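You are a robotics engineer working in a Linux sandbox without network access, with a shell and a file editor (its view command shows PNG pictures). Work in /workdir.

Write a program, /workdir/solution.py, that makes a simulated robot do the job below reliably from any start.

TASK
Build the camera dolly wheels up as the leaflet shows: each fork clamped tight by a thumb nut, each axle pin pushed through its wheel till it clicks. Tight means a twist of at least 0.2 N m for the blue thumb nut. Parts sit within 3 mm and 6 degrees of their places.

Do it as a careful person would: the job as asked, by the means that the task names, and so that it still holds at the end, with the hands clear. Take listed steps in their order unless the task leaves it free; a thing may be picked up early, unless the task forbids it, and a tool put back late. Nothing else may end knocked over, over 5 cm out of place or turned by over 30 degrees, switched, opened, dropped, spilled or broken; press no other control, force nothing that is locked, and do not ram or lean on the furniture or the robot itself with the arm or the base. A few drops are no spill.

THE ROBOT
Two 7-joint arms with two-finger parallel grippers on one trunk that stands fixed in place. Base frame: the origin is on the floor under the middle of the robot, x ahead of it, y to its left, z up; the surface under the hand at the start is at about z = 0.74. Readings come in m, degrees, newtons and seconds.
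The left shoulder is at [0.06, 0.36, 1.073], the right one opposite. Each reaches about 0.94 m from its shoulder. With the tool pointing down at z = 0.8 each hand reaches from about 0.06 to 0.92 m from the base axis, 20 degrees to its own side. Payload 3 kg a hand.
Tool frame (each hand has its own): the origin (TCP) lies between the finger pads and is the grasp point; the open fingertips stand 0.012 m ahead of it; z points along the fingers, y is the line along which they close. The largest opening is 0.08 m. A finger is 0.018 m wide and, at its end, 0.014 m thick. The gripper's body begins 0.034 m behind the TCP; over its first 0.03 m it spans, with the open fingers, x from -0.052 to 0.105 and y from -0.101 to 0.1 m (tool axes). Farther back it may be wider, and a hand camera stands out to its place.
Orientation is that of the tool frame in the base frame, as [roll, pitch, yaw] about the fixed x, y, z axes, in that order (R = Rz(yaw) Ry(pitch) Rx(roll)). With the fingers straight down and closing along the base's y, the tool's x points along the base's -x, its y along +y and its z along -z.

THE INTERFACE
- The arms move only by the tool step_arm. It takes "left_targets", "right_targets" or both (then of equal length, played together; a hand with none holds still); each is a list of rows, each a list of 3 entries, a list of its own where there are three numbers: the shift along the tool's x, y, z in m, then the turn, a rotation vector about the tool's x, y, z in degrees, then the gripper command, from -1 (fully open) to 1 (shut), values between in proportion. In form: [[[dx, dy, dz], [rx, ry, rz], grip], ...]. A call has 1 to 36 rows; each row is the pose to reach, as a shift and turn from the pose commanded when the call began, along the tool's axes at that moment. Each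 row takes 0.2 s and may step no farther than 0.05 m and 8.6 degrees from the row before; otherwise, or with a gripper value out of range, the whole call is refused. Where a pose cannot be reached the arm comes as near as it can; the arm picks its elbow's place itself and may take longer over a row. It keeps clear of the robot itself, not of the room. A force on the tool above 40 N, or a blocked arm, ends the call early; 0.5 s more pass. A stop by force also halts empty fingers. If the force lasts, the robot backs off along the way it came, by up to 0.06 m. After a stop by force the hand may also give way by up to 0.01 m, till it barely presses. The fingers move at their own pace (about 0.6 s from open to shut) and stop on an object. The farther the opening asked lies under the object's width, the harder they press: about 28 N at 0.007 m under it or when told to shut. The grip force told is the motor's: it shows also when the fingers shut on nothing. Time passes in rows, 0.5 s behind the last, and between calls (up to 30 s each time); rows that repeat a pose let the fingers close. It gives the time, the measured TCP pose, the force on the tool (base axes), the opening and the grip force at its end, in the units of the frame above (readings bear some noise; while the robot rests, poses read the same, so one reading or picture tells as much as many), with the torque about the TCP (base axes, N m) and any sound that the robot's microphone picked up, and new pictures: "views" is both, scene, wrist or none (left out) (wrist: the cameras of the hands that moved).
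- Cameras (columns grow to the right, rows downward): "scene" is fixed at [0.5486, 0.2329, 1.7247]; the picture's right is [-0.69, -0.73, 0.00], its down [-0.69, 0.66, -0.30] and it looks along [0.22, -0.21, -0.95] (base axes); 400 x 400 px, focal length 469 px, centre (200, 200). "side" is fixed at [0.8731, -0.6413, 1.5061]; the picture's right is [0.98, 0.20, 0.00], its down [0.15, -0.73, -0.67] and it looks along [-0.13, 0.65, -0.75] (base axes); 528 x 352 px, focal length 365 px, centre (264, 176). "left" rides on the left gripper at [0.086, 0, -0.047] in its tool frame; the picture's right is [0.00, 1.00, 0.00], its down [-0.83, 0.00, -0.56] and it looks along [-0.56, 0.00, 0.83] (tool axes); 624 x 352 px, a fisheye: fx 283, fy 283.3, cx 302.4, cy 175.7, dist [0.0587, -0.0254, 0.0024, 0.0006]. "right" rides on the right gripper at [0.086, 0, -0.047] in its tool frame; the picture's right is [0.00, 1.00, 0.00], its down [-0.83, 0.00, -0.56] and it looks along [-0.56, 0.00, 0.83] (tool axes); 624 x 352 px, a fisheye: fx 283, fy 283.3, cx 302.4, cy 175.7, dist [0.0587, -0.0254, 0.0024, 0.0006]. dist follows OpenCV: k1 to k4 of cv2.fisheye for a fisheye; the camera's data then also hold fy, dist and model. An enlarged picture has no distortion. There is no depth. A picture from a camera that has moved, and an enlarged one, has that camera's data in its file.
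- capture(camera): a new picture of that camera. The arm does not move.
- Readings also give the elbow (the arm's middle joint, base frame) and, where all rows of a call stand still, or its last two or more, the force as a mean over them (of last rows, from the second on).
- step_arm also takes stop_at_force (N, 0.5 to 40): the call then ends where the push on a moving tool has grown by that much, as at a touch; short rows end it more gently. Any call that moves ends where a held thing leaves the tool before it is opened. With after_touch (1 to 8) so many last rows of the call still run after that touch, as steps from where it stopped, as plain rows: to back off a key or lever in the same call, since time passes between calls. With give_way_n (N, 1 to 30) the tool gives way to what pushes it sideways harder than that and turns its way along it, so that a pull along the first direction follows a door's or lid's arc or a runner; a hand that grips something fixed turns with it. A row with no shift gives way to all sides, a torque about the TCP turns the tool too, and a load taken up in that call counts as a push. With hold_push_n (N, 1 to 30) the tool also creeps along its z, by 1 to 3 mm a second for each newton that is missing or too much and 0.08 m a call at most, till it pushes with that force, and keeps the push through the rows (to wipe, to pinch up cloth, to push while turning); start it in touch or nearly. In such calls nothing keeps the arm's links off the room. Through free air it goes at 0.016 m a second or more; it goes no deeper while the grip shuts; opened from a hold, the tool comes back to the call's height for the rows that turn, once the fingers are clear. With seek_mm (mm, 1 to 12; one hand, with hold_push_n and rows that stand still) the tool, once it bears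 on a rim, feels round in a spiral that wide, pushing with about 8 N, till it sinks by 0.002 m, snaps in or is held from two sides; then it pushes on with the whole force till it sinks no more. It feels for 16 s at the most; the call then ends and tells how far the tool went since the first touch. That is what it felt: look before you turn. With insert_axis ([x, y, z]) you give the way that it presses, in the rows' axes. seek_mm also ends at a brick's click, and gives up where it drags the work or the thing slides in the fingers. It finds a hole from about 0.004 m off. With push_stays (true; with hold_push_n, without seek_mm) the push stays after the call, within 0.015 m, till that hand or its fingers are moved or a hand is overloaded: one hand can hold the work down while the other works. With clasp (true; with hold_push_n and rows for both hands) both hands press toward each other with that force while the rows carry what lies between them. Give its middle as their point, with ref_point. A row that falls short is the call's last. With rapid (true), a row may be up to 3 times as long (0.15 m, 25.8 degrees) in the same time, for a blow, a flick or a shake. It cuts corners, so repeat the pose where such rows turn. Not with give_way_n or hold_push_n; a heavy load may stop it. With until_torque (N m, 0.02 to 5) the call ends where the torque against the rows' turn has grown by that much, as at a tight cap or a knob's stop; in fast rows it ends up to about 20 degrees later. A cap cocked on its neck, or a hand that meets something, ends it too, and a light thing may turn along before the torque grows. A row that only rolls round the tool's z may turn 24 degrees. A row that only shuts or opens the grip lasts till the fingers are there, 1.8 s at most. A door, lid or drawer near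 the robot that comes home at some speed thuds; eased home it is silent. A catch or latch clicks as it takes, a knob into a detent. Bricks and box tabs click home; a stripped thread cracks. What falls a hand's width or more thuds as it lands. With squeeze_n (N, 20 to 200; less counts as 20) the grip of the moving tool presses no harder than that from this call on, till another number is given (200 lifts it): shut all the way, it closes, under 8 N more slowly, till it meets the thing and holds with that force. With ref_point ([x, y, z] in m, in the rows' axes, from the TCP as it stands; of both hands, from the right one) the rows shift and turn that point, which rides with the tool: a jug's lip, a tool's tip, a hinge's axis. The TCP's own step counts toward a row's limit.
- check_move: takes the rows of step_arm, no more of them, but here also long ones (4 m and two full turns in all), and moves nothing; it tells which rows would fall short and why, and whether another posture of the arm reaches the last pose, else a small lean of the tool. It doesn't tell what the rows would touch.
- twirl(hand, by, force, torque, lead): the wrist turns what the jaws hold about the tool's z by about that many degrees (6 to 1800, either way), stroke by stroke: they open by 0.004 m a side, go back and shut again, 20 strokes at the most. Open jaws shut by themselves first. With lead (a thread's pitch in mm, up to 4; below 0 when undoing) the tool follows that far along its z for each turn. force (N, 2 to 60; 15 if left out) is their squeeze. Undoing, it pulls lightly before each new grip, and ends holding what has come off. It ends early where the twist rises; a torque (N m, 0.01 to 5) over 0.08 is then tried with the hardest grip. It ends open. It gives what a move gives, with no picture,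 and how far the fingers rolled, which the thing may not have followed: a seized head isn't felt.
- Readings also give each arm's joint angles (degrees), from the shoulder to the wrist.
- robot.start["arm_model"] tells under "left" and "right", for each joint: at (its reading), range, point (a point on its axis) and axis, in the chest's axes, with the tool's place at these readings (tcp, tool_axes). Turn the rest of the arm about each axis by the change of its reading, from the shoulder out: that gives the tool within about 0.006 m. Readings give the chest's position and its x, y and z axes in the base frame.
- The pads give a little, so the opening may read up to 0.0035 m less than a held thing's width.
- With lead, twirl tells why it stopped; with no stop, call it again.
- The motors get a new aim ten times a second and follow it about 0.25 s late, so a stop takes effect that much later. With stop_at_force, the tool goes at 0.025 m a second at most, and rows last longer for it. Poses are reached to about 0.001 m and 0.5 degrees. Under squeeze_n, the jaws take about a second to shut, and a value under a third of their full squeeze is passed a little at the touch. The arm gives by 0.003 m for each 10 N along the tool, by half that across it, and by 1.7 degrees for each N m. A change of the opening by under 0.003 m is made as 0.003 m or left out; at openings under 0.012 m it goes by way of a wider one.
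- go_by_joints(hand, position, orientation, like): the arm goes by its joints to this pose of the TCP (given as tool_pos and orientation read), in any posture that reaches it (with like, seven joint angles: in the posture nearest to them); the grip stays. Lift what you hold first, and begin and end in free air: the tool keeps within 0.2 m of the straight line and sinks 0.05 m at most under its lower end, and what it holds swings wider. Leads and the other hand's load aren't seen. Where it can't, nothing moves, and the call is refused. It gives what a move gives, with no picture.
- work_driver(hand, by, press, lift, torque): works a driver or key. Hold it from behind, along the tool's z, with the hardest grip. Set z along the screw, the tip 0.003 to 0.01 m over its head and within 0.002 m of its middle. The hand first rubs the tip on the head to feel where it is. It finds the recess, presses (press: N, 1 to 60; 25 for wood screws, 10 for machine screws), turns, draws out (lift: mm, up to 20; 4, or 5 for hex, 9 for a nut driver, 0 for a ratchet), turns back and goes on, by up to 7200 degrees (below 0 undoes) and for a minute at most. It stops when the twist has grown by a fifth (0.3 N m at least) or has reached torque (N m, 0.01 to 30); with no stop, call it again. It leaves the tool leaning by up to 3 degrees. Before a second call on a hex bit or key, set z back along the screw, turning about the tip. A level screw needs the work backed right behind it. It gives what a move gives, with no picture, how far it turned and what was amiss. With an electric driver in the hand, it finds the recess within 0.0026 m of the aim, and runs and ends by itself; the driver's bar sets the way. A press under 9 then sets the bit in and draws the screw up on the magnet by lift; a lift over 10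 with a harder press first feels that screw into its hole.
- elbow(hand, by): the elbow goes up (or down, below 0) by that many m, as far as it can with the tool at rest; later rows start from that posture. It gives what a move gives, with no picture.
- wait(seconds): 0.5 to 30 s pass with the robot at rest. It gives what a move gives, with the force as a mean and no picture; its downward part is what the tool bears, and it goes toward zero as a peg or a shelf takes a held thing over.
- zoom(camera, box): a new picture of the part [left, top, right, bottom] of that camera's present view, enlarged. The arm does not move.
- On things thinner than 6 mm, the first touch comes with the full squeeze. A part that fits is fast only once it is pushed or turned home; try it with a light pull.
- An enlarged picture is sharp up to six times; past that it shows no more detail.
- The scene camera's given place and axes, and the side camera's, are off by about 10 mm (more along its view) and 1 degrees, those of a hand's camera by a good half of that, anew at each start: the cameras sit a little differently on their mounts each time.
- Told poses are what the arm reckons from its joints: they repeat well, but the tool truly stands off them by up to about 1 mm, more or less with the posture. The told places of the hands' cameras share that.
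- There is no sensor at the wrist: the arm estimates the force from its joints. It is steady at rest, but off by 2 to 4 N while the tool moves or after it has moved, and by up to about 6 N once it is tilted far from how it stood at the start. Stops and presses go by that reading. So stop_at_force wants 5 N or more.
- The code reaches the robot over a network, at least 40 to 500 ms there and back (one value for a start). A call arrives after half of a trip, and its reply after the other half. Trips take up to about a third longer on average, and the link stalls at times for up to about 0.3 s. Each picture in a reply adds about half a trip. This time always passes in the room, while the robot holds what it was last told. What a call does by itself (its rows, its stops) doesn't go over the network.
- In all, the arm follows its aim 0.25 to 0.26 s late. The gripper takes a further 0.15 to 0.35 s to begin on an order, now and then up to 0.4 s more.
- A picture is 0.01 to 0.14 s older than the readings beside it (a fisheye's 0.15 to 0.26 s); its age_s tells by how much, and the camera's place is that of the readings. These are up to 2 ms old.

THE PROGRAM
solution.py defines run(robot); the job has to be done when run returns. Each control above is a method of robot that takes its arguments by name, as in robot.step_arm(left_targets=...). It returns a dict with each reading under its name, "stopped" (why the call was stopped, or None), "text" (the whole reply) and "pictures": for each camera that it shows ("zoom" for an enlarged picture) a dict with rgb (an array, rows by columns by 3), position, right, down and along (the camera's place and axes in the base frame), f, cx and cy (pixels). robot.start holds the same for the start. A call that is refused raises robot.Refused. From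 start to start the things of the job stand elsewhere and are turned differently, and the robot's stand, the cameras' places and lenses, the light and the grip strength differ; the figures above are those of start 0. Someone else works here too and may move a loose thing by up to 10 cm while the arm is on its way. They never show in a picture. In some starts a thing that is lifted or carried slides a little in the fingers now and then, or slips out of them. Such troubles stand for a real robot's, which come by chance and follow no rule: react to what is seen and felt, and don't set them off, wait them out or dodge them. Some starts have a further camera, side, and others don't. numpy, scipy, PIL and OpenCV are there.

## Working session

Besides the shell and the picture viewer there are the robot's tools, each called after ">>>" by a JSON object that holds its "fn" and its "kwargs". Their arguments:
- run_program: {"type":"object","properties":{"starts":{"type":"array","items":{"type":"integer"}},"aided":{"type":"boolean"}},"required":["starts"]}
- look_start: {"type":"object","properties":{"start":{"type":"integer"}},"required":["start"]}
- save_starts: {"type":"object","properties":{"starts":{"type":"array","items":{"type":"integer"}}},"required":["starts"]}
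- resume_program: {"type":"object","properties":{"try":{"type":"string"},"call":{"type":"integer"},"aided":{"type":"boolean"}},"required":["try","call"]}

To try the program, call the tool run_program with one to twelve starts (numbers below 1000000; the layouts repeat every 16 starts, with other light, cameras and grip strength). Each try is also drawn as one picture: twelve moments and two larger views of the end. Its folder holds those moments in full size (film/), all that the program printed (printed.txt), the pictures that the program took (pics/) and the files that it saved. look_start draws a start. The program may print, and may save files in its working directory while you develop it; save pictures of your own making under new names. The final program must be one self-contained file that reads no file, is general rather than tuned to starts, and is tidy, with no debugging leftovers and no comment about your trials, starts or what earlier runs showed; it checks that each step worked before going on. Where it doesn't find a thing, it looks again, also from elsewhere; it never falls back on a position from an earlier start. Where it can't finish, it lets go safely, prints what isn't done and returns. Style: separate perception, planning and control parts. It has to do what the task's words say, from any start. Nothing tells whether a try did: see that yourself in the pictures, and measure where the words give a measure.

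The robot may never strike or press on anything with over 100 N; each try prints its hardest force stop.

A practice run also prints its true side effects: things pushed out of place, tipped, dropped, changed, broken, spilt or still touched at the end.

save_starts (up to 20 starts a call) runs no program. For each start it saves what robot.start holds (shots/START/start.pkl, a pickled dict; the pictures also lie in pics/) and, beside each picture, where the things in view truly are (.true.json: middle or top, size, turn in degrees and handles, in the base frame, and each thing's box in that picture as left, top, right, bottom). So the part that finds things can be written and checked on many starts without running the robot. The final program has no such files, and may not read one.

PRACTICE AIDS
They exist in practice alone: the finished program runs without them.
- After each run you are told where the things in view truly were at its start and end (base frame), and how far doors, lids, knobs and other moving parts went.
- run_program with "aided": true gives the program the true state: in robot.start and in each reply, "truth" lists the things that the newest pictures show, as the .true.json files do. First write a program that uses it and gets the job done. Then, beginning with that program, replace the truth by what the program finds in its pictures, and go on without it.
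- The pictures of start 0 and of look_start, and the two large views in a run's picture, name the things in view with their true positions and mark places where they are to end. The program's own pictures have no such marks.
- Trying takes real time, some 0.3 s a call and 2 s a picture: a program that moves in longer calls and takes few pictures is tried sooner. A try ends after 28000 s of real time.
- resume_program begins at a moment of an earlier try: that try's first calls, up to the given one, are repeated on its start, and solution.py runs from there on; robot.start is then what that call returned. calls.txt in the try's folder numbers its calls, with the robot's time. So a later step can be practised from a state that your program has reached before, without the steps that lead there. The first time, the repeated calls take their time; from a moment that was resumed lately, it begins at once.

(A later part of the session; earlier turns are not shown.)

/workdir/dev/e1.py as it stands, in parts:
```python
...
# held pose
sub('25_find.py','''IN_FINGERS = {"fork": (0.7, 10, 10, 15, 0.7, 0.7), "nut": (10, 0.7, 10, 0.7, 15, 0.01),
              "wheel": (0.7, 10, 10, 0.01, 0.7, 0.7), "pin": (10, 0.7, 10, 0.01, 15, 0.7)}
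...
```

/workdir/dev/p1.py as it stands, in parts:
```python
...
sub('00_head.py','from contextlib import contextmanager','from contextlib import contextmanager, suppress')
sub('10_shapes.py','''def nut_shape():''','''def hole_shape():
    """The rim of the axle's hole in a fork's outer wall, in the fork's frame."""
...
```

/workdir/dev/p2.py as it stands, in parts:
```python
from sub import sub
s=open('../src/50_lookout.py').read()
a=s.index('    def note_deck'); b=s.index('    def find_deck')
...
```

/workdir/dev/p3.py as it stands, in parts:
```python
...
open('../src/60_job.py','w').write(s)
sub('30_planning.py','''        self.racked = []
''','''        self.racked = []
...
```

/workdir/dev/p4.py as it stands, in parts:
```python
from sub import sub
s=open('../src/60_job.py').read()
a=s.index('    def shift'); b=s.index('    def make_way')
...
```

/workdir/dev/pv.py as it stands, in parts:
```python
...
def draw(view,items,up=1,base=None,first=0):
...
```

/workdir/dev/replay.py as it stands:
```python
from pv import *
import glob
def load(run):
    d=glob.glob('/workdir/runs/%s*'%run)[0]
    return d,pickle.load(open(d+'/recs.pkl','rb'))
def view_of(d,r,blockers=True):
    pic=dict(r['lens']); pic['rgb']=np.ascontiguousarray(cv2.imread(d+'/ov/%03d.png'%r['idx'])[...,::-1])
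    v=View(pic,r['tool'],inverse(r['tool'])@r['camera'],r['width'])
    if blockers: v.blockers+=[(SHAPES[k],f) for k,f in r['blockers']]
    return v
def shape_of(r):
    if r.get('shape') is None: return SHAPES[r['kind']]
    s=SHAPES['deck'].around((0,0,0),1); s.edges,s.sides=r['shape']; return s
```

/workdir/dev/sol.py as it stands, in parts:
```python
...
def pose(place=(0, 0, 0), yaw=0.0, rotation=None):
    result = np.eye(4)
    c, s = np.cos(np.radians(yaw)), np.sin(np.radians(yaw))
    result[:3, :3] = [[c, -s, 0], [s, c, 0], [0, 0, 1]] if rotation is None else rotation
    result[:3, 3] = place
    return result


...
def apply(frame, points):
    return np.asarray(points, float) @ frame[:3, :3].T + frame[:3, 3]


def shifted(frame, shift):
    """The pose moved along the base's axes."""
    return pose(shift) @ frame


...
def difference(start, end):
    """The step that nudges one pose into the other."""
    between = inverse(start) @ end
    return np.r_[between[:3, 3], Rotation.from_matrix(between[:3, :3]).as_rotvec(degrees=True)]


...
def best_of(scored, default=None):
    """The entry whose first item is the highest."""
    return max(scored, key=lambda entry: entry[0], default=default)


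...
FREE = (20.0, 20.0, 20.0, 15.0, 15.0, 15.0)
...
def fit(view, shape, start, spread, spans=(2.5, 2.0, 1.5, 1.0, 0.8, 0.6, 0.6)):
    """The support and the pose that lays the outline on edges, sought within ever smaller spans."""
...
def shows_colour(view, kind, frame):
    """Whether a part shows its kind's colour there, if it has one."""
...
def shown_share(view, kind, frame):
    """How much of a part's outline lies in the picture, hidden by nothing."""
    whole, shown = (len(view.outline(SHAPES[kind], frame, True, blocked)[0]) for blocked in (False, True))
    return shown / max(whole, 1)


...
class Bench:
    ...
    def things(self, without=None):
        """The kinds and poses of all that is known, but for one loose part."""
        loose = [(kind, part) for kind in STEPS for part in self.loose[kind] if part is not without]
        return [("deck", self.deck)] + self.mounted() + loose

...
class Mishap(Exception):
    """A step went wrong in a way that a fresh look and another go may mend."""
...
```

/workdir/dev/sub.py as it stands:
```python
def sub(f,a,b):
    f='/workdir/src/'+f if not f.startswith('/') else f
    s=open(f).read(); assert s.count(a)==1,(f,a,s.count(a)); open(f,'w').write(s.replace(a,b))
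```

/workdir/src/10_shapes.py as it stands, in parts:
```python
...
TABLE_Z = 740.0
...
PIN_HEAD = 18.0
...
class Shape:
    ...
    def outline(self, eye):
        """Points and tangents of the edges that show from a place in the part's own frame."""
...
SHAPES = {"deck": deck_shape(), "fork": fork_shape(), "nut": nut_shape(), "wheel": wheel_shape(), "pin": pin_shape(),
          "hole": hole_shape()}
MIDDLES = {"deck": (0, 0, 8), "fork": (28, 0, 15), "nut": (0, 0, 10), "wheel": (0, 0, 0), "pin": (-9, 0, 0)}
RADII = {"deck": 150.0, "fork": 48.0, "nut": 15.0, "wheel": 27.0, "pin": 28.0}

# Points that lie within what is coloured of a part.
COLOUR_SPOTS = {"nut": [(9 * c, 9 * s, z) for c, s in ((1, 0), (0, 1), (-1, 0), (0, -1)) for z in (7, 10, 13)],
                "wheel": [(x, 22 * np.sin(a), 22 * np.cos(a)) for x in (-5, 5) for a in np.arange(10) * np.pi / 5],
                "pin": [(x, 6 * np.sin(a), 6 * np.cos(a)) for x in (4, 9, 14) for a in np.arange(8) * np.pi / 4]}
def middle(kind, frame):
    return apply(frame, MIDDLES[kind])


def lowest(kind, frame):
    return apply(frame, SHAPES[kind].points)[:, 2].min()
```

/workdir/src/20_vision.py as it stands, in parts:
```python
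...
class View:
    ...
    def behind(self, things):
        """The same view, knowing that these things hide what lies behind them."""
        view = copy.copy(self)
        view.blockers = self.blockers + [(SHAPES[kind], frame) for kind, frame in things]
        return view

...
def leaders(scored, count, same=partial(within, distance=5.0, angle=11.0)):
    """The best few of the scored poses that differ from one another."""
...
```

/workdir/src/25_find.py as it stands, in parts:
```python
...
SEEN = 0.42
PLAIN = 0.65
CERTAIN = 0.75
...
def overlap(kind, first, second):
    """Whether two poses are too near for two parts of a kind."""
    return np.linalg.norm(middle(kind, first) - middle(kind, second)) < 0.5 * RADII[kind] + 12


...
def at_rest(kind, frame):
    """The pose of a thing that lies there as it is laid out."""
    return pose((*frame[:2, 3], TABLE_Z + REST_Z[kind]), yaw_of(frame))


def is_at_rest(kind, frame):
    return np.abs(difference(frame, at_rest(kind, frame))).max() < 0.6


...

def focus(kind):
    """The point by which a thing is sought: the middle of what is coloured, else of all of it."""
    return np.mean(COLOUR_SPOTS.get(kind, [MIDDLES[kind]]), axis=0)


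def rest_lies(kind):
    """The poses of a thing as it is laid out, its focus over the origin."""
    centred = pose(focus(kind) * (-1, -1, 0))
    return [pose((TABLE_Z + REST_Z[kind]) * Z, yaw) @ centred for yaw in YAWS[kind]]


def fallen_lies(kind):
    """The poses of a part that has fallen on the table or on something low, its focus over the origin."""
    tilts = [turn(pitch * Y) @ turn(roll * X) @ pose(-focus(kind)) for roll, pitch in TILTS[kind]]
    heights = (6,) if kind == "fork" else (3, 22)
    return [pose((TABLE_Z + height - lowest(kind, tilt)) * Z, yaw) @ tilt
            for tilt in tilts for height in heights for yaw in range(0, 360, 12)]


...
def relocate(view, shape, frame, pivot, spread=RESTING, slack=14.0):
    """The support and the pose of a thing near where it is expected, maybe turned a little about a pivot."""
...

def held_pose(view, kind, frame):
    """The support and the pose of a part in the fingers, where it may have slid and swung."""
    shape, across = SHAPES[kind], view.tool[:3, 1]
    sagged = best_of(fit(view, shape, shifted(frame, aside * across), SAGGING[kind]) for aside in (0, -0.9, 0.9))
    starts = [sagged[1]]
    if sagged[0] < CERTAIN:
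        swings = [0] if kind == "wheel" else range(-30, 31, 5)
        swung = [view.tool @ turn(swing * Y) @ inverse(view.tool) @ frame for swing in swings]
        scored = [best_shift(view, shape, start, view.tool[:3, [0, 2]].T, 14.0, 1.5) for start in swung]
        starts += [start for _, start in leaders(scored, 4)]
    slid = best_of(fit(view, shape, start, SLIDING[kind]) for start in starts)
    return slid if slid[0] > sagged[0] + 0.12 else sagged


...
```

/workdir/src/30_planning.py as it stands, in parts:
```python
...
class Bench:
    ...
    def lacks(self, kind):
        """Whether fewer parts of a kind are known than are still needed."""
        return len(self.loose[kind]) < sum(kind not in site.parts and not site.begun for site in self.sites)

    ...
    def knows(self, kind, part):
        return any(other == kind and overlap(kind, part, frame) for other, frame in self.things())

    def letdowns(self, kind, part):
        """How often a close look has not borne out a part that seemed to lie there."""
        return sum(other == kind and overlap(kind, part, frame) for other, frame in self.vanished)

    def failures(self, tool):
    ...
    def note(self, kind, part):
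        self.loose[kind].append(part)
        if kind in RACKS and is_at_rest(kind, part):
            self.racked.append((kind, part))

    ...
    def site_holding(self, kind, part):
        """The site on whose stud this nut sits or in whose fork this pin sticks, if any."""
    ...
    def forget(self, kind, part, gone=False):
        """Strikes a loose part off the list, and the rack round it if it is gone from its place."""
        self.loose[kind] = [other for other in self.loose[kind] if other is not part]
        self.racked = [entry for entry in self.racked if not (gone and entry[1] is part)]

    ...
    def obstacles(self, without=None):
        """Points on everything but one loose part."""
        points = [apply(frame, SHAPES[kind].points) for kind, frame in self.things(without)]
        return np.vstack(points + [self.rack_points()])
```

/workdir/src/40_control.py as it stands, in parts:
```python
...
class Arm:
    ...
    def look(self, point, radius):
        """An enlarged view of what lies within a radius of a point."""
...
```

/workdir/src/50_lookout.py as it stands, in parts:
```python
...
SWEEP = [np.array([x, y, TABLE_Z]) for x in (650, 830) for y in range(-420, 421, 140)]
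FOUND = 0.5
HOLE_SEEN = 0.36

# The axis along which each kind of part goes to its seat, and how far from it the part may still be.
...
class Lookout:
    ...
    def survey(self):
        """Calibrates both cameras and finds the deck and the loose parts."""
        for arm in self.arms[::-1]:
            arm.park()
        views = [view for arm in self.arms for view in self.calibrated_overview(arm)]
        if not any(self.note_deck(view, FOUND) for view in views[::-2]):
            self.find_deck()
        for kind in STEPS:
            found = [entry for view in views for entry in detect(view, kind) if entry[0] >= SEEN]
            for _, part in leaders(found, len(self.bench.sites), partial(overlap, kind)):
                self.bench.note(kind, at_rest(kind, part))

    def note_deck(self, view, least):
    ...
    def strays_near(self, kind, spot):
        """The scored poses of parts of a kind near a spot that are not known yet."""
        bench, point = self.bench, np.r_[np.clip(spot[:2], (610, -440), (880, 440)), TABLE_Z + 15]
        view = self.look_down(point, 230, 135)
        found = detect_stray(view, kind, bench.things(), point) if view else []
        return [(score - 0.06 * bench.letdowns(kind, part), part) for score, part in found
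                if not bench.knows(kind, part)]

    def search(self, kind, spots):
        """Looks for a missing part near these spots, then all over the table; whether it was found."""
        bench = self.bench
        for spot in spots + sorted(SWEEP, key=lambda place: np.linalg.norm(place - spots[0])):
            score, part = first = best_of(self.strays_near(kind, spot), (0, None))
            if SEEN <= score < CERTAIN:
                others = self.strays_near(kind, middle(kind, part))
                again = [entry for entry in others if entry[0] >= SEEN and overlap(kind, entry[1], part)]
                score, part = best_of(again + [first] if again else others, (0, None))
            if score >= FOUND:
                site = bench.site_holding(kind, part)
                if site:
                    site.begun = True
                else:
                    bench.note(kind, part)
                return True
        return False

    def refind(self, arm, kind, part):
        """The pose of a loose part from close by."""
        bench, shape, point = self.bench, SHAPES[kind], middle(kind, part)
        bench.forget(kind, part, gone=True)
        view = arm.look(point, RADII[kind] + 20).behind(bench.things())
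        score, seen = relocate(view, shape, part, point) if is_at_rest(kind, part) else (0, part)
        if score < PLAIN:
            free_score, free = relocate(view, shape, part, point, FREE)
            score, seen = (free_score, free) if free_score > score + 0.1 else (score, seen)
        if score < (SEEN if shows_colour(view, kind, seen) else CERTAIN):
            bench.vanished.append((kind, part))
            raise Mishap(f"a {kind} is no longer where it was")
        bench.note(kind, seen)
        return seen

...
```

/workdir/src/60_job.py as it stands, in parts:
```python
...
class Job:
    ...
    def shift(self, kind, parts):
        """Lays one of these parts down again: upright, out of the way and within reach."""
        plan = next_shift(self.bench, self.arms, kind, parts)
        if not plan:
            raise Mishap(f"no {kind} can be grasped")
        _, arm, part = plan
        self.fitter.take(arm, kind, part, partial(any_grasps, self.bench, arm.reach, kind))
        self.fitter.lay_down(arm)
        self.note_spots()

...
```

```bash
cd /workdir/dev; python3 - <<'E'
from sub import sub
sub('25_find.py','''def focus(kind):
    """The point by which a thing is sought: the middle of what is coloured, else of all of it."""
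    return np.mean(COLOUR_SPOTS.get(kind, [MIDDLES[kind]]), axis=0)


''','')
sub('25_find.py','centred = pose(focus(kind) * (-1, -1, 0))','centred = pose(np.multiply(FOCI[kind], (-1, -1, 0)))')
sub('25_find.py','pose(-focus(kind))','pose(np.negative(FOCI[kind]))')
sub('25_find.py','''np.linalg.norm(middle(kind, first) - middle(kind, second)) < 0.5''','''np.linalg.norm(apply(first, FOCI[kind]) - apply(second, FOCI[kind])) < 0.5''')
sub('10_shapes.py','''# Points that lie within what is coloured of a part.
''','''# The point by which a thing is sought, and points that lie within what is coloured of it.
FOCI = {**MIDDLES, "pin": (PIN_HEAD / 2, 0, 0)}
''')
sub('30_planning.py','''    def letdowns(self, kind, part):
        """How often a close look has not borne out a part that seemed to lie there."""
        return sum(other == kind and overlap(kind, part, frame) for other, frame in self.vanished)
''','''    def doubt(self, kind, part):
        """What speaks against a part that seems to lie there: nothing bears it, or it was not there before."""
        points = self.obstacles()
        near = np.linalg.norm(points[:, :2] - middle(kind, part)[:2], axis=1) < RADII[kind] + 10
        floats = lowest(kind, part) > points[near, 2].max(initial=TABLE_Z) + 16
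        return 0.2 * floats + 0.08 * sum(other == kind and overlap(kind, part, frame) for other, frame in self.vanished)
''')
sub('50_lookout.py','''            for _, part in leaders(found, len(self.bench.sites), partial(overlap, kind)):
                self.bench.note(kind, at_rest(kind, part))
''','''            for score, part in leaders(found, len(found), partial(overlap, kind)):
                if self.bench.lacks(kind) or score >= PLAIN:
                    self.bench.note(kind, at_rest(kind, part))
''')
sub('50_lookout.py','''        return [(score - 0.06 * bench.letdowns(kind, part), part) for score, part in found
                if not bench.knows(kind, part)]

    def search(self, kind, spots):
        """Looks for a missing part near these spots, then all over the table; whether it was found."""
        bench = self.bench
        for spot in spots + sorted(SWEEP, key=lambda place: np.linalg.norm(place - spots[0])):
            score, part = first = best_of(self.strays_near(kind, spot), (0, None))
            if SEEN <= score < CERTAIN:
                others = self.strays_near(kind, middle(kind, part))
                again = [entry for entry in others if entry[0] >= SEEN and overlap(kind, entry[1], part)]
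                score, part = best_of(again + [first] if again else others, (0, None))
            if score >= FOUND:
                site = bench.site_holding(kind, part)
                if site:
                    site.begun = True
                else:
                    bench.note(kind, part)
                return True
        return False
''','''        return [(score - bench.doubt(kind, part), part) for score, part in found if not bench.knows(kind, part)]

    def likeliest_stray(self, kind, spot):
        """The best of the strays near a spot; a doubtful one gains if a look from another side bears it out."""
        score, part = first = best_of(self.strays_near(kind, spot), (0, None))
        others = self.strays_near(kind, middle(kind, part)) if SEEN <= score < CERTAIN else []
        again = [entry for entry in others if entry[0] >= SEEN and overlap(kind, entry[1], part)]
        if again:
            score, part = best_of(again + [first])
            return score + BORNE_OUT, part
        return best_of(others + [first])

    def search(self, kind, spots):
        """Looks for a missing part near these spots, then all over the table; whether it was found."""
        bench, score, part = self.bench, 0, None
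        for spot in spots + sorted(SWEEP, key=lambda place: np.linalg.norm(place - spots[0])):
            score, part = best_of([(score, part), self.likeliest_stray(kind, spot)])
            if score >= PLAIN:
                break
        if score < FOUND:
            return False
        site = bench.site_holding(kind, part)
        if site:
            site.begun = True
        else:
            bench.note(kind, part)
        return True
''')
sub('50_lookout.py','''FOUND = 0.5
''','''FOUND = 0.5
BORNE_OUT = 0.15
''')
sub('60_job.py','''        if not plan:
            raise Mishap(f"no {kind} can be grasped")
''','''        if not plan:
            for part in parts:
                self.bench.forget(kind, part)
                self.bench.vanished.append((kind, part))
            raise Mishap(f"no {kind} can be grasped")
''')
E
cd ..; ./build.sh; cd dev; cat > t_refind.py <<'E'
from replay import *
import sys,re
for run in sys.argv[1:]:
    d,recs=load(run); lines=open(d+'/log.txt').read().split('\n'); want=[]; seize=False
    for l in lines:
        if '== seize' in l: seize=True
        elif '== ' in l: seize=False
        m=re.search(r'relocate p(\d+) (\w+)',l)
        if seize and m and int(m[1]) not in want: want.append(int(m[1]))
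    for idx in want:
        r=[r for r in recs if r['idx']==idx][0]; kind=r['kind']; part,point=r['args'][:2]
        if not is_at_rest(kind,part): continue
        v=view_of(d,r); s0,f0=r['result']; s1,f1=relocate(v,SHAPES[kind],part,point,FREE)
        s2,f2=fit(v,SHAPES[kind],f0,FREE)
        print(run,idx,kind,'rest %.2f free %.2f'%(s0,s1),difference(f0,f1),'refit %.2f'%s2,difference(f0,f2)[:3],'<<<' if max(s1,s2)>s0+.1 else '',flush=True)
E
(OMP_NUM_THREADS=1 python3 t_refind.py 040_start6{3,4,5,6,7,8} 037_start5{1,2,3,4,5,6} > ../o1.txt &  OMP_NUM_THREADS=1 python3 t_refind.py 040_start69 040_start7{0,1,2,3,4} 037_start5{7,8,9} 037_start6{0,1,2} > ../o2.txt; wait); cat ../o1.txt ../o2.txt | wc -l;  cat ../o1.txt ../o2.txt | grep '<<<'
```

```text
360
040_start63 23 fork rest 0.68 free 0.72 [-0.13  0.36  0.33  1.85  0.27  0.08] refit 0.92 [-0.18 -1.33  0.21] <<<
040_start66 57 wheel rest 0.74 free 0.70 [-0.    0.01 -0.03 -0.02 -0.59 -0.08] refit 0.94 [-0.28  0.04 -0.05] <<<
040_start66 64 wheel rest 0.65 free 0.95 [ 1.37 -1.23 -1.   -0.01  0.   -0.09] refit 0.81 [ 0.96 -1.7  -1.22] <<<
040_start66 68 wheel rest 0.69 free 0.70 [ 0.42 -0.22 -0.1  -0.02 -1.28  1.13] refit 0.95 [-0.1  -0.6  -0.41] <<<
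040_start66 94 pin rest 0.71 free 0.87 [-3.43  0.19 -4.03  0.01  0.41  0.15] refit 0.87 [-3.46  0.19 -4.  ] <<<
040_start66 96 pin rest 0.58 free 0.93 [-4.87  0.08 -5.5  -0.   -0.14 -0.57] refit 0.93 [-4.87  0.08 -5.5 ] <<<
037_start51 64 wheel rest 0.72 free 0.66 [-0.91  0.62  0.9   0.11  4.27 -2.62] refit 0.97 [-0.85  0.3   0.43] <<<
037_start52 66 wheel rest 0.73 free 0.74 [-0.13 -0.48 -0.68 -0.02  0.61 -0.25] refit 0.98 [-0.27 -0.64 -0.9 ] <<<
037_start54 61 wheel rest 0.85 free 0.98 [ 0.21 -1.22 -1.94 -0.   -0.25  0.64] refit 0.98 [ 0.21 -1.22 -1.94] <<<
040_start69 76 pin rest 0.45 free 0.56 [ 1.33 -0.01  1.06 -0.02 -2.93 -0.52] refit 0.55 [ 0.08  0.09 -0.66] <<<
040_start70 50 wheel rest 0.83 free 0.96 [ 0.25 -1.21 -1.74  0.   -0.11  0.75] refit 0.97 [ 0.25 -1.21 -1.74] <<<
040_start70 53 wheel rest 0.78 free 0.98 [-0.1  -1.33 -2.37  0.    0.   -0.27] refit 0.98 [-0.11 -1.33 -2.37] <<<
040_start71 48 wheel rest 0.75 free 0.88 [ 0.76 -0.43 -0.45  0.12 -2.87  0.58] refit 0.93 [ 0.84 -0.79 -1.03] <<<
040_start71 54 wheel rest 0.74 free 0.88 [  0.57 -42.63  -3.07   0.05  -0.77   1.95] refit 0.24 [ 0.28 -5.96 -2.95] <<<
040_start74 56 wheel rest 0.74 free 0.90 [ 0.34 -1.75 -1.45 -0.01 -0.43  0.77] refit 0.88 [ 0.14 -1.79 -1.47] <<<
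037_start57 45 wheel rest 0.73 free 0.75 [-0.34 -0.14 -0.26 -0.02  0.82 -0.7 ] refit 0.97 [ 0.76 -0.42 -0.71] <<<
037_start57 48 wheel rest 0.76 free 0.98 [-0.38 -1.24 -2.14  0.   -0.18 -1.05] refit 0.98 [-0.39 -1.24 -2.14] <<<
037_start57 51 wheel rest 0.87 free 0.97 [-0.37 -0.61 -1.11 -0.01  0.49 -0.72] refit 0.97 [-0.37 -0.6  -1.11] <<<
037_start58 45 wheel rest 0.78 free 0.84 [-0.64 -0.75 -1.3  -0.03  1.95 -1.66] refit 0.93 [-0.2  -0.59 -1.08] <<<
037_start58 54 wheel rest 0.62 free 0.84 [-1.26 -3.02 -2.34  0.03  1.19 -4.35] refit 0.83 [-1.25 -2.76 -2.2 ] <<<
037_start62 71 wheel rest 0.71 free 0.72 [-0.05  0.03  0.03 -0.01  0.32 -0.05] refit 0.98 [ 1.05 -0.26 -0.43] <<<Traceback (most recent call last):
  File "/workdir/dev/t_refind.py", line 4, in <module>
    d,recs=load(run); lines=open(d+'/log.txt').read().split('\n'); want=[]; seize=False
           ~~~~^^^^^
  File "/workdir/dev/replay.py", line 4, in load
    d=glob.glob('/workdir/runs/%s*'%run)[0]
      ~~~~~~~~~~~~~~~~~~~~~~~~~~~~~~~~~~^^^
IndexError: list index out of range
```

```bash
cd /workdir/dev; ls -d ../runs/037*; cat > t_refind.py <<'E'
from replay import *
import sys,re
def dropped(view, kind, frame):
    sight = middle(kind, frame) - view.camera[:3, 3]
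    return shifted(frame, sight * (TABLE_Z - lowest(kind, frame)) / sight[2])
for run in sys.argv[1:]:
    d,recs=load(run); lines=open(d+'/log.txt').read().split('\n'); want=[]; seize=False
    for l in lines:
        if '== seize' in l: seize=True
        elif '== ' in l: seize=False
        m=re.search(r'relocate p(\d+) (\w+)',l)
        if seize and m and int(m[1]) not in want: want.append(int(m[1]))
    for idx in want:
        r=[r for r in recs if r['idx']==idx][0]; kind=r['kind']; part,point=r['args'][:2]
        if not is_at_rest(kind,part) or kind not in RACKS: continue
        v=view_of(d,r); s0,f0=r['result']; s1,f1=fit(v,SHAPES[kind],dropped(v,kind,f0),RESTING)
        print(run,idx,kind,'rest %.2f low %.2f'%(s0,s1),difference(f0,f1),'<<<' if s1>s0-.03 else '',flush=True)
E
(OMP_NUM_THREADS=1 python3 t_refind.py 040_start6{3,4,5,6,7,8} 037_start5{1,2,3,4,5} > ../o1.txt &  OMP_NUM_THREADS=1 python3 t_refind.py 040_start69 040_start7{0,1,2,3,4} 037_start5{7,8,9} 037_start6{0,1,2} > ../o2.txt; wait); cat ../o1.txt ../o2.txt | wc -l;  cat ../o1.txt ../o2.txt | grep '<<<'; grep -n "p54" ../runs/040_start71/log.txt; grep "71 5[45]" ../o2.txt
```

```text
../runs/037_start49
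../runs/037_start51
../runs/037_start52
../runs/037_start53
../runs/037_start54
../runs/037_start56
../runs/037_start57
../runs/037_start58
../runs/037_start59
../runs/037_start60
../runs/037_start61
../runs/037_start62
172
040_start66 57 wheel rest 0.74 low 0.79 [-0.82 -7.49 -5.99  0.    0.   -3.4 ] <<<
040_start66 64 wheel rest 0.65 low 0.77 [ 1.13 -7.19 -5.97  0.   -0.   -0.02] <<<
040_start66 68 wheel rest 0.69 low 0.73 [-0.83 -7.54 -5.97  0.    0.   -3.07] <<<
040_start66 90 pin rest 0.73 low 0.95 [-5.53 -0.39 -7.6   0.   -0.    0.23] <<<
040_start66 92 pin rest 0.73 low 0.95 [-5.76 -0.33 -7.56 -0.    0.    0.2 ] <<<
040_start66 94 pin rest 0.71 low 0.94 [-6.05 -0.05 -7.54 -0.    0.    0.58] <<<
040_start66 96 pin rest 0.58 low 0.92 [-6.52  0.09 -7.52  0.    0.   -0.45] <<<
040_start67 54 wheel rest 0.80 low 0.81 [-0.21 -8.76 -5.93  0.   -0.    0.21] <<<
040_start69 76 pin rest 0.45 low 0.82 [-6.63  0.22 -7.65  0.   -0.    0.16] <<<
037_start58 54 wheel rest 0.62 low 0.62 [-1.45 -9.77 -5.92 -0.    0.   -1.89] <<<
681: 862.6 #454 relocate p54 wheel 0.74 [-0.1  3.2 -0.1 -0.   0.  -5.1] at [922.5 214.4 770.9] 65.7 col1
040_start71 54 wheel rest 0.74 low 0.38 [  0.2  -13.17  -5.86  -0.    -0.    -1.19] Traceback (most recent call last):
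  File "/workdir/dev/t_refind.py", line 7, in <module>
    d,recs=load(run); lines=open(d+'/log.txt').read().split('\n'); want=[]; seize=False
           ~~~~^^^^^
  File "/workdir/dev/replay.py", line 4, in load
    d=glob.glob('/workdir/runs/%s*'%run)[0]
      ~~~~~~~~~~~~~~~~~~~~~~~~~~~~~~~~~~^^^
IndexError: list index out of range
```

```bash
cd /workdir/dev; cat > t_x.py <<'E'
from replay import *
d,recs=load('040_start71'); r=[r for r in recs if r['idx']==54][0]; v=view_of(d,r); part,point=r['args'][:2]
s1,f1=relocate(v,SHAPES['wheel'],part,point,FREE); print(s1,f1[:3,3],shown_share(v,'wheel',f1),len(v.outline(SHAPES['wheel'],f1)[0]),shows_colour(v,'wheel',f1), shown_share(v,'wheel',r['result'][1]))
cv2.imwrite('../m1.png',draw(v,[(SHAPES['wheel'],r['result'][1]),(SHAPES['wheel'],f1)])[...,::-1])
E
python3 t_x.py
```

```text
0.8787359456628119 [934.17 209.56 767.83] 1.0 56 True 0.9285714285714286
```

View /workdir/m1.png

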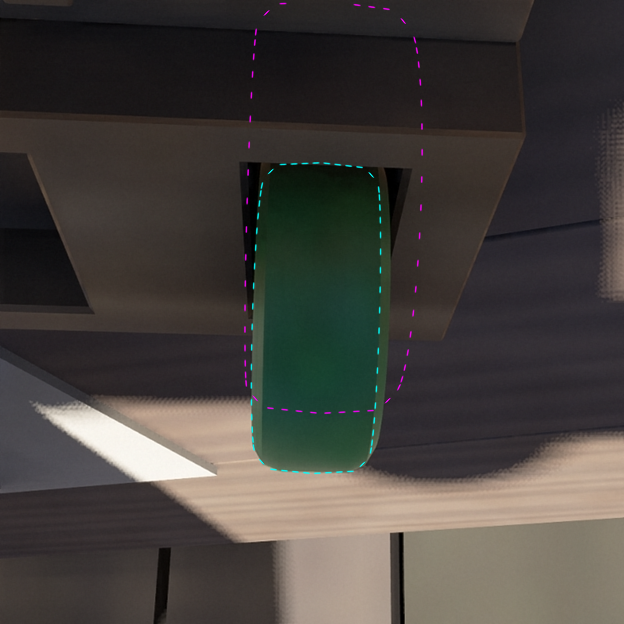

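```bash
cd /workdir/dev; python3 - <<'E'
from sub import sub
sub('25_find.py','''def held_pose(view, kind, frame):''','''def loose_pose(view, kind, frame):
    """The support and the pose of a loose part near where it is expected.

    A pin on the table looks much like one that is raised in its rack, so both heights are tried.
    """
    shape, point = SHAPES[kind], middle(kind, frame)
    best = relocate(view, shape, frame, point) if is_at_rest(kind, frame) else (0, frame)
    if kind == "pin" and best[0]:
        sight = middle(kind, best[1]) - view.camera[:3, 3]
        lowered = shifted(best[1], sight * (TABLE_Z - lowest(kind, best[1])) / sight[2])
        best = best_of([best, fit(view, shape, lowered, RESTING)])
    free = relocate(view, shape, frame, point, FREE) if best[0] < PLAIN else best
    return free if free[0] > best[0] + 0.1 else best


def held_pose(view, kind, frame):''')
sub('50_lookout.py','''        bench, shape, point = self.bench, SHAPES[kind], middle(kind, part)
        bench.forget(kind, part, gone=True)
        view = arm.look(point, RADII[kind] + 20).behind(bench.things())
        score, seen = relocate(view, shape, part, point) if is_at_rest(kind, part) else (0, part)
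        if score < PLAIN:
            free_score, free = relocate(view, shape, part, point, FREE)
            score, seen = (free_score, free) if free_score > score + 0.1 else (score, seen)
''','''        bench = self.bench
        bench.forget(kind, part, gone=True)
        view = arm.look(middle(kind, part), RADII[kind] + 20).behind(bench.things())
        score, seen = loose_pose(view, kind, part)
''')
E
cat ../src/35_drag.py ../src/40_control.py; grep -n "low " ../o1.txt ../o2.txt | grep pin | awk '{print $5-$7}' | sort -n | head -12
```

```text
# ----------------------------------------------------------------------------------------------
# Planning: drawing the deck or a rack within reach
# ----------------------------------------------------------------------------------------------

DRAG_RADIUS = 130.0
NEAREST_DECK_X = 665.0
REACH_MARGIN = 15.0
RACK_PULL = 30.0
WORK_SPOTS = ((0, 0, 19), (SLOT_X, 0, 30), (WALLS[-1] + PIN_SHAFT + 20, 0, 38))

Pull = namedtuple("Pull", "cost arm site grip width shift in_the_way")


def site_excess(deck, site, arm):
    """By how much the work at a site lies beyond an arm's reach."""
    return max(arm.reach.excess(tool_pose(spot, 0)) for spot in apply(deck @ site.offset, WORK_SPOTS))


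def own_arm(deck, site, arms):
    """The arm on the side to which a site's fork points."""
    return max(arms, key=lambda arm: arm.reach.sign * (deck @ site.offset)[1, 0])


def least_excess(deck, sites, arms):
    """By how much the nearest of these sites lies beyond the reach of its own arm."""
    return min(site_excess(deck, site, own_arm(deck, site, arms)) for site in sites)


def dragged(deck, site, shift, steps=5):
    """The deck's poses as it is pulled along a straight line: it swings about a stud, not about a fork."""
    poses, stud = [], site.offset[:3, 3] * (1, 1, 0)
    for _ in range(steps):
        lever, step = deck[:3, :3] @ stud, shift / steps
        swing = np.degrees((lever[0] * step[1] - lever[1] * step[0]) / (DRAG_RADIUS ** 2 + lever @ lever))
        deck = pose(deck[:3, 3] + lever + step, yaw_of(deck) + swing * ("nut" not in site.parts)) @ pose(-stud)
        poses.append(deck)
    return poses


def intrusion(decks, points, margin):
    """How far the deck, grown by a margin, runs into a set of points."""
    depths = [(np.add(DECK_HALF, margin) - np.abs(apply(inverse(deck), points)[:, :2])).min(1) for deck in decks]
    return np.max(depths, initial=0.0)


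def handles(site):
    """The grips by which the deck can be pulled at a site, and the width that they hold."""
    if "nut" not in site.parts:
        return [tool_pose((0, 0, 17.5), heading) for heading in (0, 180)], 2 * STUD_RADIUS
    if "pin" not in site.parts:
        return GRIPS["fork"], WIDTHS["fork"]
    return [pin_clamp(0, heading) for heading in (90, -90)], WIDTHS["fork"] + PIN_HEAD


def next_pull(bench, arms, kind):
    """The pull that best brings the sites within reach while the deck runs into little."""
    loose = [(other, part, apply(part, SHAPES[other].points[::4])) for other in STEPS for part in bench.loose[other]
             if other not in RACKS]
    racks, at_present, pulls = bench.rack_points()[::3], least_excess(bench.deck, bench.due(kind), arms), []
    for site, shift in itertools.product(bench.sites, itertools.product(range(-168, 49, 12), range(-84, 85, 12))):
        shift, (grips, width) = np.r_[shift, 0.0], handles(site)
        tools = [(arm, grip, bench.seat(site) @ grip) for arm in arms for grip in grips]
        holds = [(arm.reach.twist(tool) / 60 + max(0, -arm.reach.sign * tool[1, 3]) / 10, arm, grip)
                 for arm, grip, tool in tools if arm.reach.allows(tool, shifted(tool, shift))]
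        decks = dragged(bench.deck, site, shift) if holds else None
        if not holds or decks[-1][0, 3] < NEAREST_DECK_X:
            continue
        short = {other: least_excess(decks[-1], [other], arms) + REACH_MARGIN for other in bench.sites}
        still_short = min(short[other] for other in bench.due(kind))
        if still_short - REACH_MARGIN > at_present - 5:
            continue
        depths = [(intrusion(decks, points, 8), other, part) for other, part, points in loose]
        cost, arm, grip = cheapest(holds)
        cost += sum(25 + excess / 2 for excess in short.values() if excess > 0) + np.linalg.norm(shift) / 10
        cost += 3 * sum(depth for depth, _, _ in depths) + 10 * intrusion(decks, racks, 4)
        cost += 0.3 * sum(intrusion(decks[-1:], points, 45) for _, _, points in loose)
        askew = abs(yaw_of(decks[-1]) - 90)
        cost += 0.4 * askew + 0.1 * max(0, askew - 20) ** 2 + (still_short > 0) * (150 + 3 * still_short)
        pulls.append(Pull(cost, arm, site, grip, width, shift, [entry[1:] for entry in depths if entry[0] > 14]))
    return cheapest(pulls)


def stands_too_far(bench, arms, kind, part):
    """Whether a part stands in a rack that has not been pulled yet, too far out for any grasp."""
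    return (kind in RACKS and is_at_rest(kind, part) and not any(share_rack(part, pin) for pin in bench.pulled_pins)
            and all(arm.reach.excess(tool_pose(part[:3, 3], 0)) > 0 for arm in arms)
            and not any(mounting_grasps(bench, arm.reach, kind, part) for arm in arms))


def next_rack_pull(bench, arms, kind):
    """The cheapest way to draw a rack nearer whose parts stand too far out: the cost, the arm and a pin in it."""
    far = [part for part in bench.loose[kind] if stands_too_far(bench, arms, kind, part)]
    pins = [pin for pin in bench.loose["pin"] if is_at_rest("pin", pin) and any(share_rack(pin, part) for part in far)]
    return cheapest((grasp.cost, arm, pin) for arm, pin in itertools.product(arms, pins)
                    for grasp in mounting_grasps(bench, arm.reach, "pin", pin))


# ----------------------------------------------------------------------------------------------
# Control
# ----------------------------------------------------------------------------------------------

CLEAR_Z = 811.0
FULL_OPENING = 80.0
TOUCH_N = 8.0
BRISK_ROLL = 25.7

Load = namedtuple("Load", "kind grip width")


class Mishap(Exception):
    """A step went wrong in a way that a fresh look and another go may mend."""


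class Arm:
    """One arm with its gripper and its camera."""

    def __init__(self, robot, side):
        self.robot, self.side = robot, side
        self.reach = Reach(1 if side == "left" else -1)
        self.lens = robot.start["pictures"][side]
        self.mount = NOMINAL_MOUNT
        self.grip = -1.0
        self.load = None
        self.clicks = 0
        self._read(robot.start)
        self.came_from = self.tool

    def _read(self, reply):
        rotation = Rotation.from_euler("xyz", reply[self.side + "_orientation"], degrees=True).as_matrix()
        self.tool = pose(1000 * np.array(reply[self.side + "_tool_pos"]), rotation=rotation)
        self.width = 1000 * reply[self.side + "_width"]
        self.squeeze = reply[self.side + "_grasp_force"]
        self.wrist = reply[self.side + "_joint angles"][6]
        self.stopped = reply.get("stopped")
        self.clicks += bool(re.search("heard:.*(snap|click)", reply.get("text", "")))

    def _call(self, control, **arguments):
        try:
            return getattr(self.robot, control)(**arguments)
        except self.robot.Refused as refusal:
            raise Mishap(f"the robot refused a call: {refusal}") from refusal

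    def play(self, steps, **options):
        """Runs one call of steps, each from the pose commanded now; true if nothing stopped it."""
        rows = [[np.divide(step[:3], 1000).tolist(), np.array(step[3:], float).tolist(), self.grip] for step in steps]
        self.came_from = self.tool
        self._read(self._call("step_arm", **{self.side + "_targets": rows}, views="none", **options))
        if self.load and self.width < 4:
            kind, self.load = self.load.kind, None
            raise Mishap(f"a {kind} slipped from the fingers")
        return not self.stopped

    def follow(self, poses, **options):
        """Runs through poses and comes to rest at the last; true if nothing stopped it."""
        poses, start = list(poses) + [poses[-1]], self.tool
        for first in range(0, len(poses), 20):
            batch = poses[first:first + 20]
            if not self.play([difference(start, frame) for frame in batch], **options):
                return False
            if not within(self.tool, batch[-1], 10.0, 7.0):
                raise Mishap(f"the {self.side} arm fell short of its aim")
            start = batch[-1]
        return True

    def move(self, *targets, stride=35.0):
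        """Straight lines through free air."""
        if not self.follow(self.reach.path([self.tool, *targets], min(stride, 25.0) if self.load else stride)):
            raise Mishap(f"the {self.side} arm was stopped: {self.stopped}")

    def hang(self, tool):
        """How far the fingers, or what they hold, reach below the tool's point."""
        bottom = lowest(self.load.kind, tool @ inverse(self.load.grip)) if self.load else np.inf
        return max(20.0, tool[2, 3] - bottom)

    def travel(self, target, height=CLEAR_Z):
        """Up till everything passes over a height, across, and down to the target."""
        ends = [] if within(self.tool, target, 15.0, 20.0) else [self.tool, target]
        self.move(*[shifted(end, max(0.0, height + self.hang(end) - end[2, 3]) * Z) for end in ends], target)

    def feel(self, target, force=TOUCH_N):
        """Slowly along a line till the target or a touch; how far short of the target it ended."""
        self.follow(self.reach.path([self.tool, target], 4.0), stop_at_force=force)
        return np.linalg.norm(target[:3, 3] - self.tool[:3, 3])

    def seek(self):
        """Feels round for a hole with what the fingers hold."""
        self.play([np.zeros(6)] * 2, hold_push_n=TOUCH_N, seek_mm=3)

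    def lift(self, height):
        self.move(shifted(self.tool, height * Z), stride=15.0)

    def preshape(self, opening):
        """Sets the opening that the jaws take during the next move."""
        self.grip = float(np.clip(1 - 2 * opening / FULL_OPENING, -1, 1))

    def jaws(self, opening):
        self.preshape(opening)
        self.play([np.zeros(6)] * 2)

    def let_go(self):
        """Opens just enough and draws the fingers back."""
        self.load = None
        self.jaws(max(self.width + 10, 20))
        self.move(self.tool @ pose(-40 * Z), stride=15.0)

    def roll_left(self, way):
        """How far the wrist can still roll, clockwise (1) or back (-1)."""
        return ROLL_SPAN + way * self.reach.sign * (self.wrist - ROLL_MIDDLE)

    def spin(self, way, **limit):
        """Rolls the hand briskly along a thread, clockwise (1) or back (-1), as far as it goes; the angle."""
        step = way * BRISK_ROLL * np.array([0, 0, THREAD_PITCH / 360, 0, 0, 1])
        count, before = int(self.roll_left(way) // BRISK_ROLL), self.wrist
        if count > 0 and not self.play([step * (k + 1) for k in range(count)], rapid=True, **limit):
            if "torque" not in self.stopped:
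                raise Mishap(f"the {self.side} arm was stopped: {self.stopped}")
        return abs(self.wrist - before)

    def park(self):
        self.travel(tool_pose((520, 400 * self.reach.sign, 960), 0), height=880)

    def aimed(self, point, distance, heading, lean):
        """The tool pose from which the camera looks straight at a point; headings count toward the other arm."""
        tool = tool_pose((0, 0, 0), -self.reach.sign * heading, lean)
        return shifted(tool, point - apply(tool @ self.mount, distance * Z))

    def look(self, point, radius):
        """An enlarged view of what lies within a radius of a point."""
        local = apply(inverse(self.tool @ self.mount), point)
        size = np.array(self.lens["rgb"].shape[1::-1])
        half = int(np.clip(self.lens["f"] * np.arctan2(radius, np.linalg.norm(local)), 50, size[1] // 2 - 1))
        centre = np.clip(lens_project(self.lens, local).astype(int), half, size - half)
        reply = self._call("zoom", camera=self.side, box=np.r_[centre - half, centre + half].tolist())
        return View(reply["pictures"]["zoom"], self.tool, self.mount, self.width)


-0.37
-0.34
-0.23
-0.22
-0.22
0.04
0.19
0.24
0.24
0.25
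0.26
0.26
```

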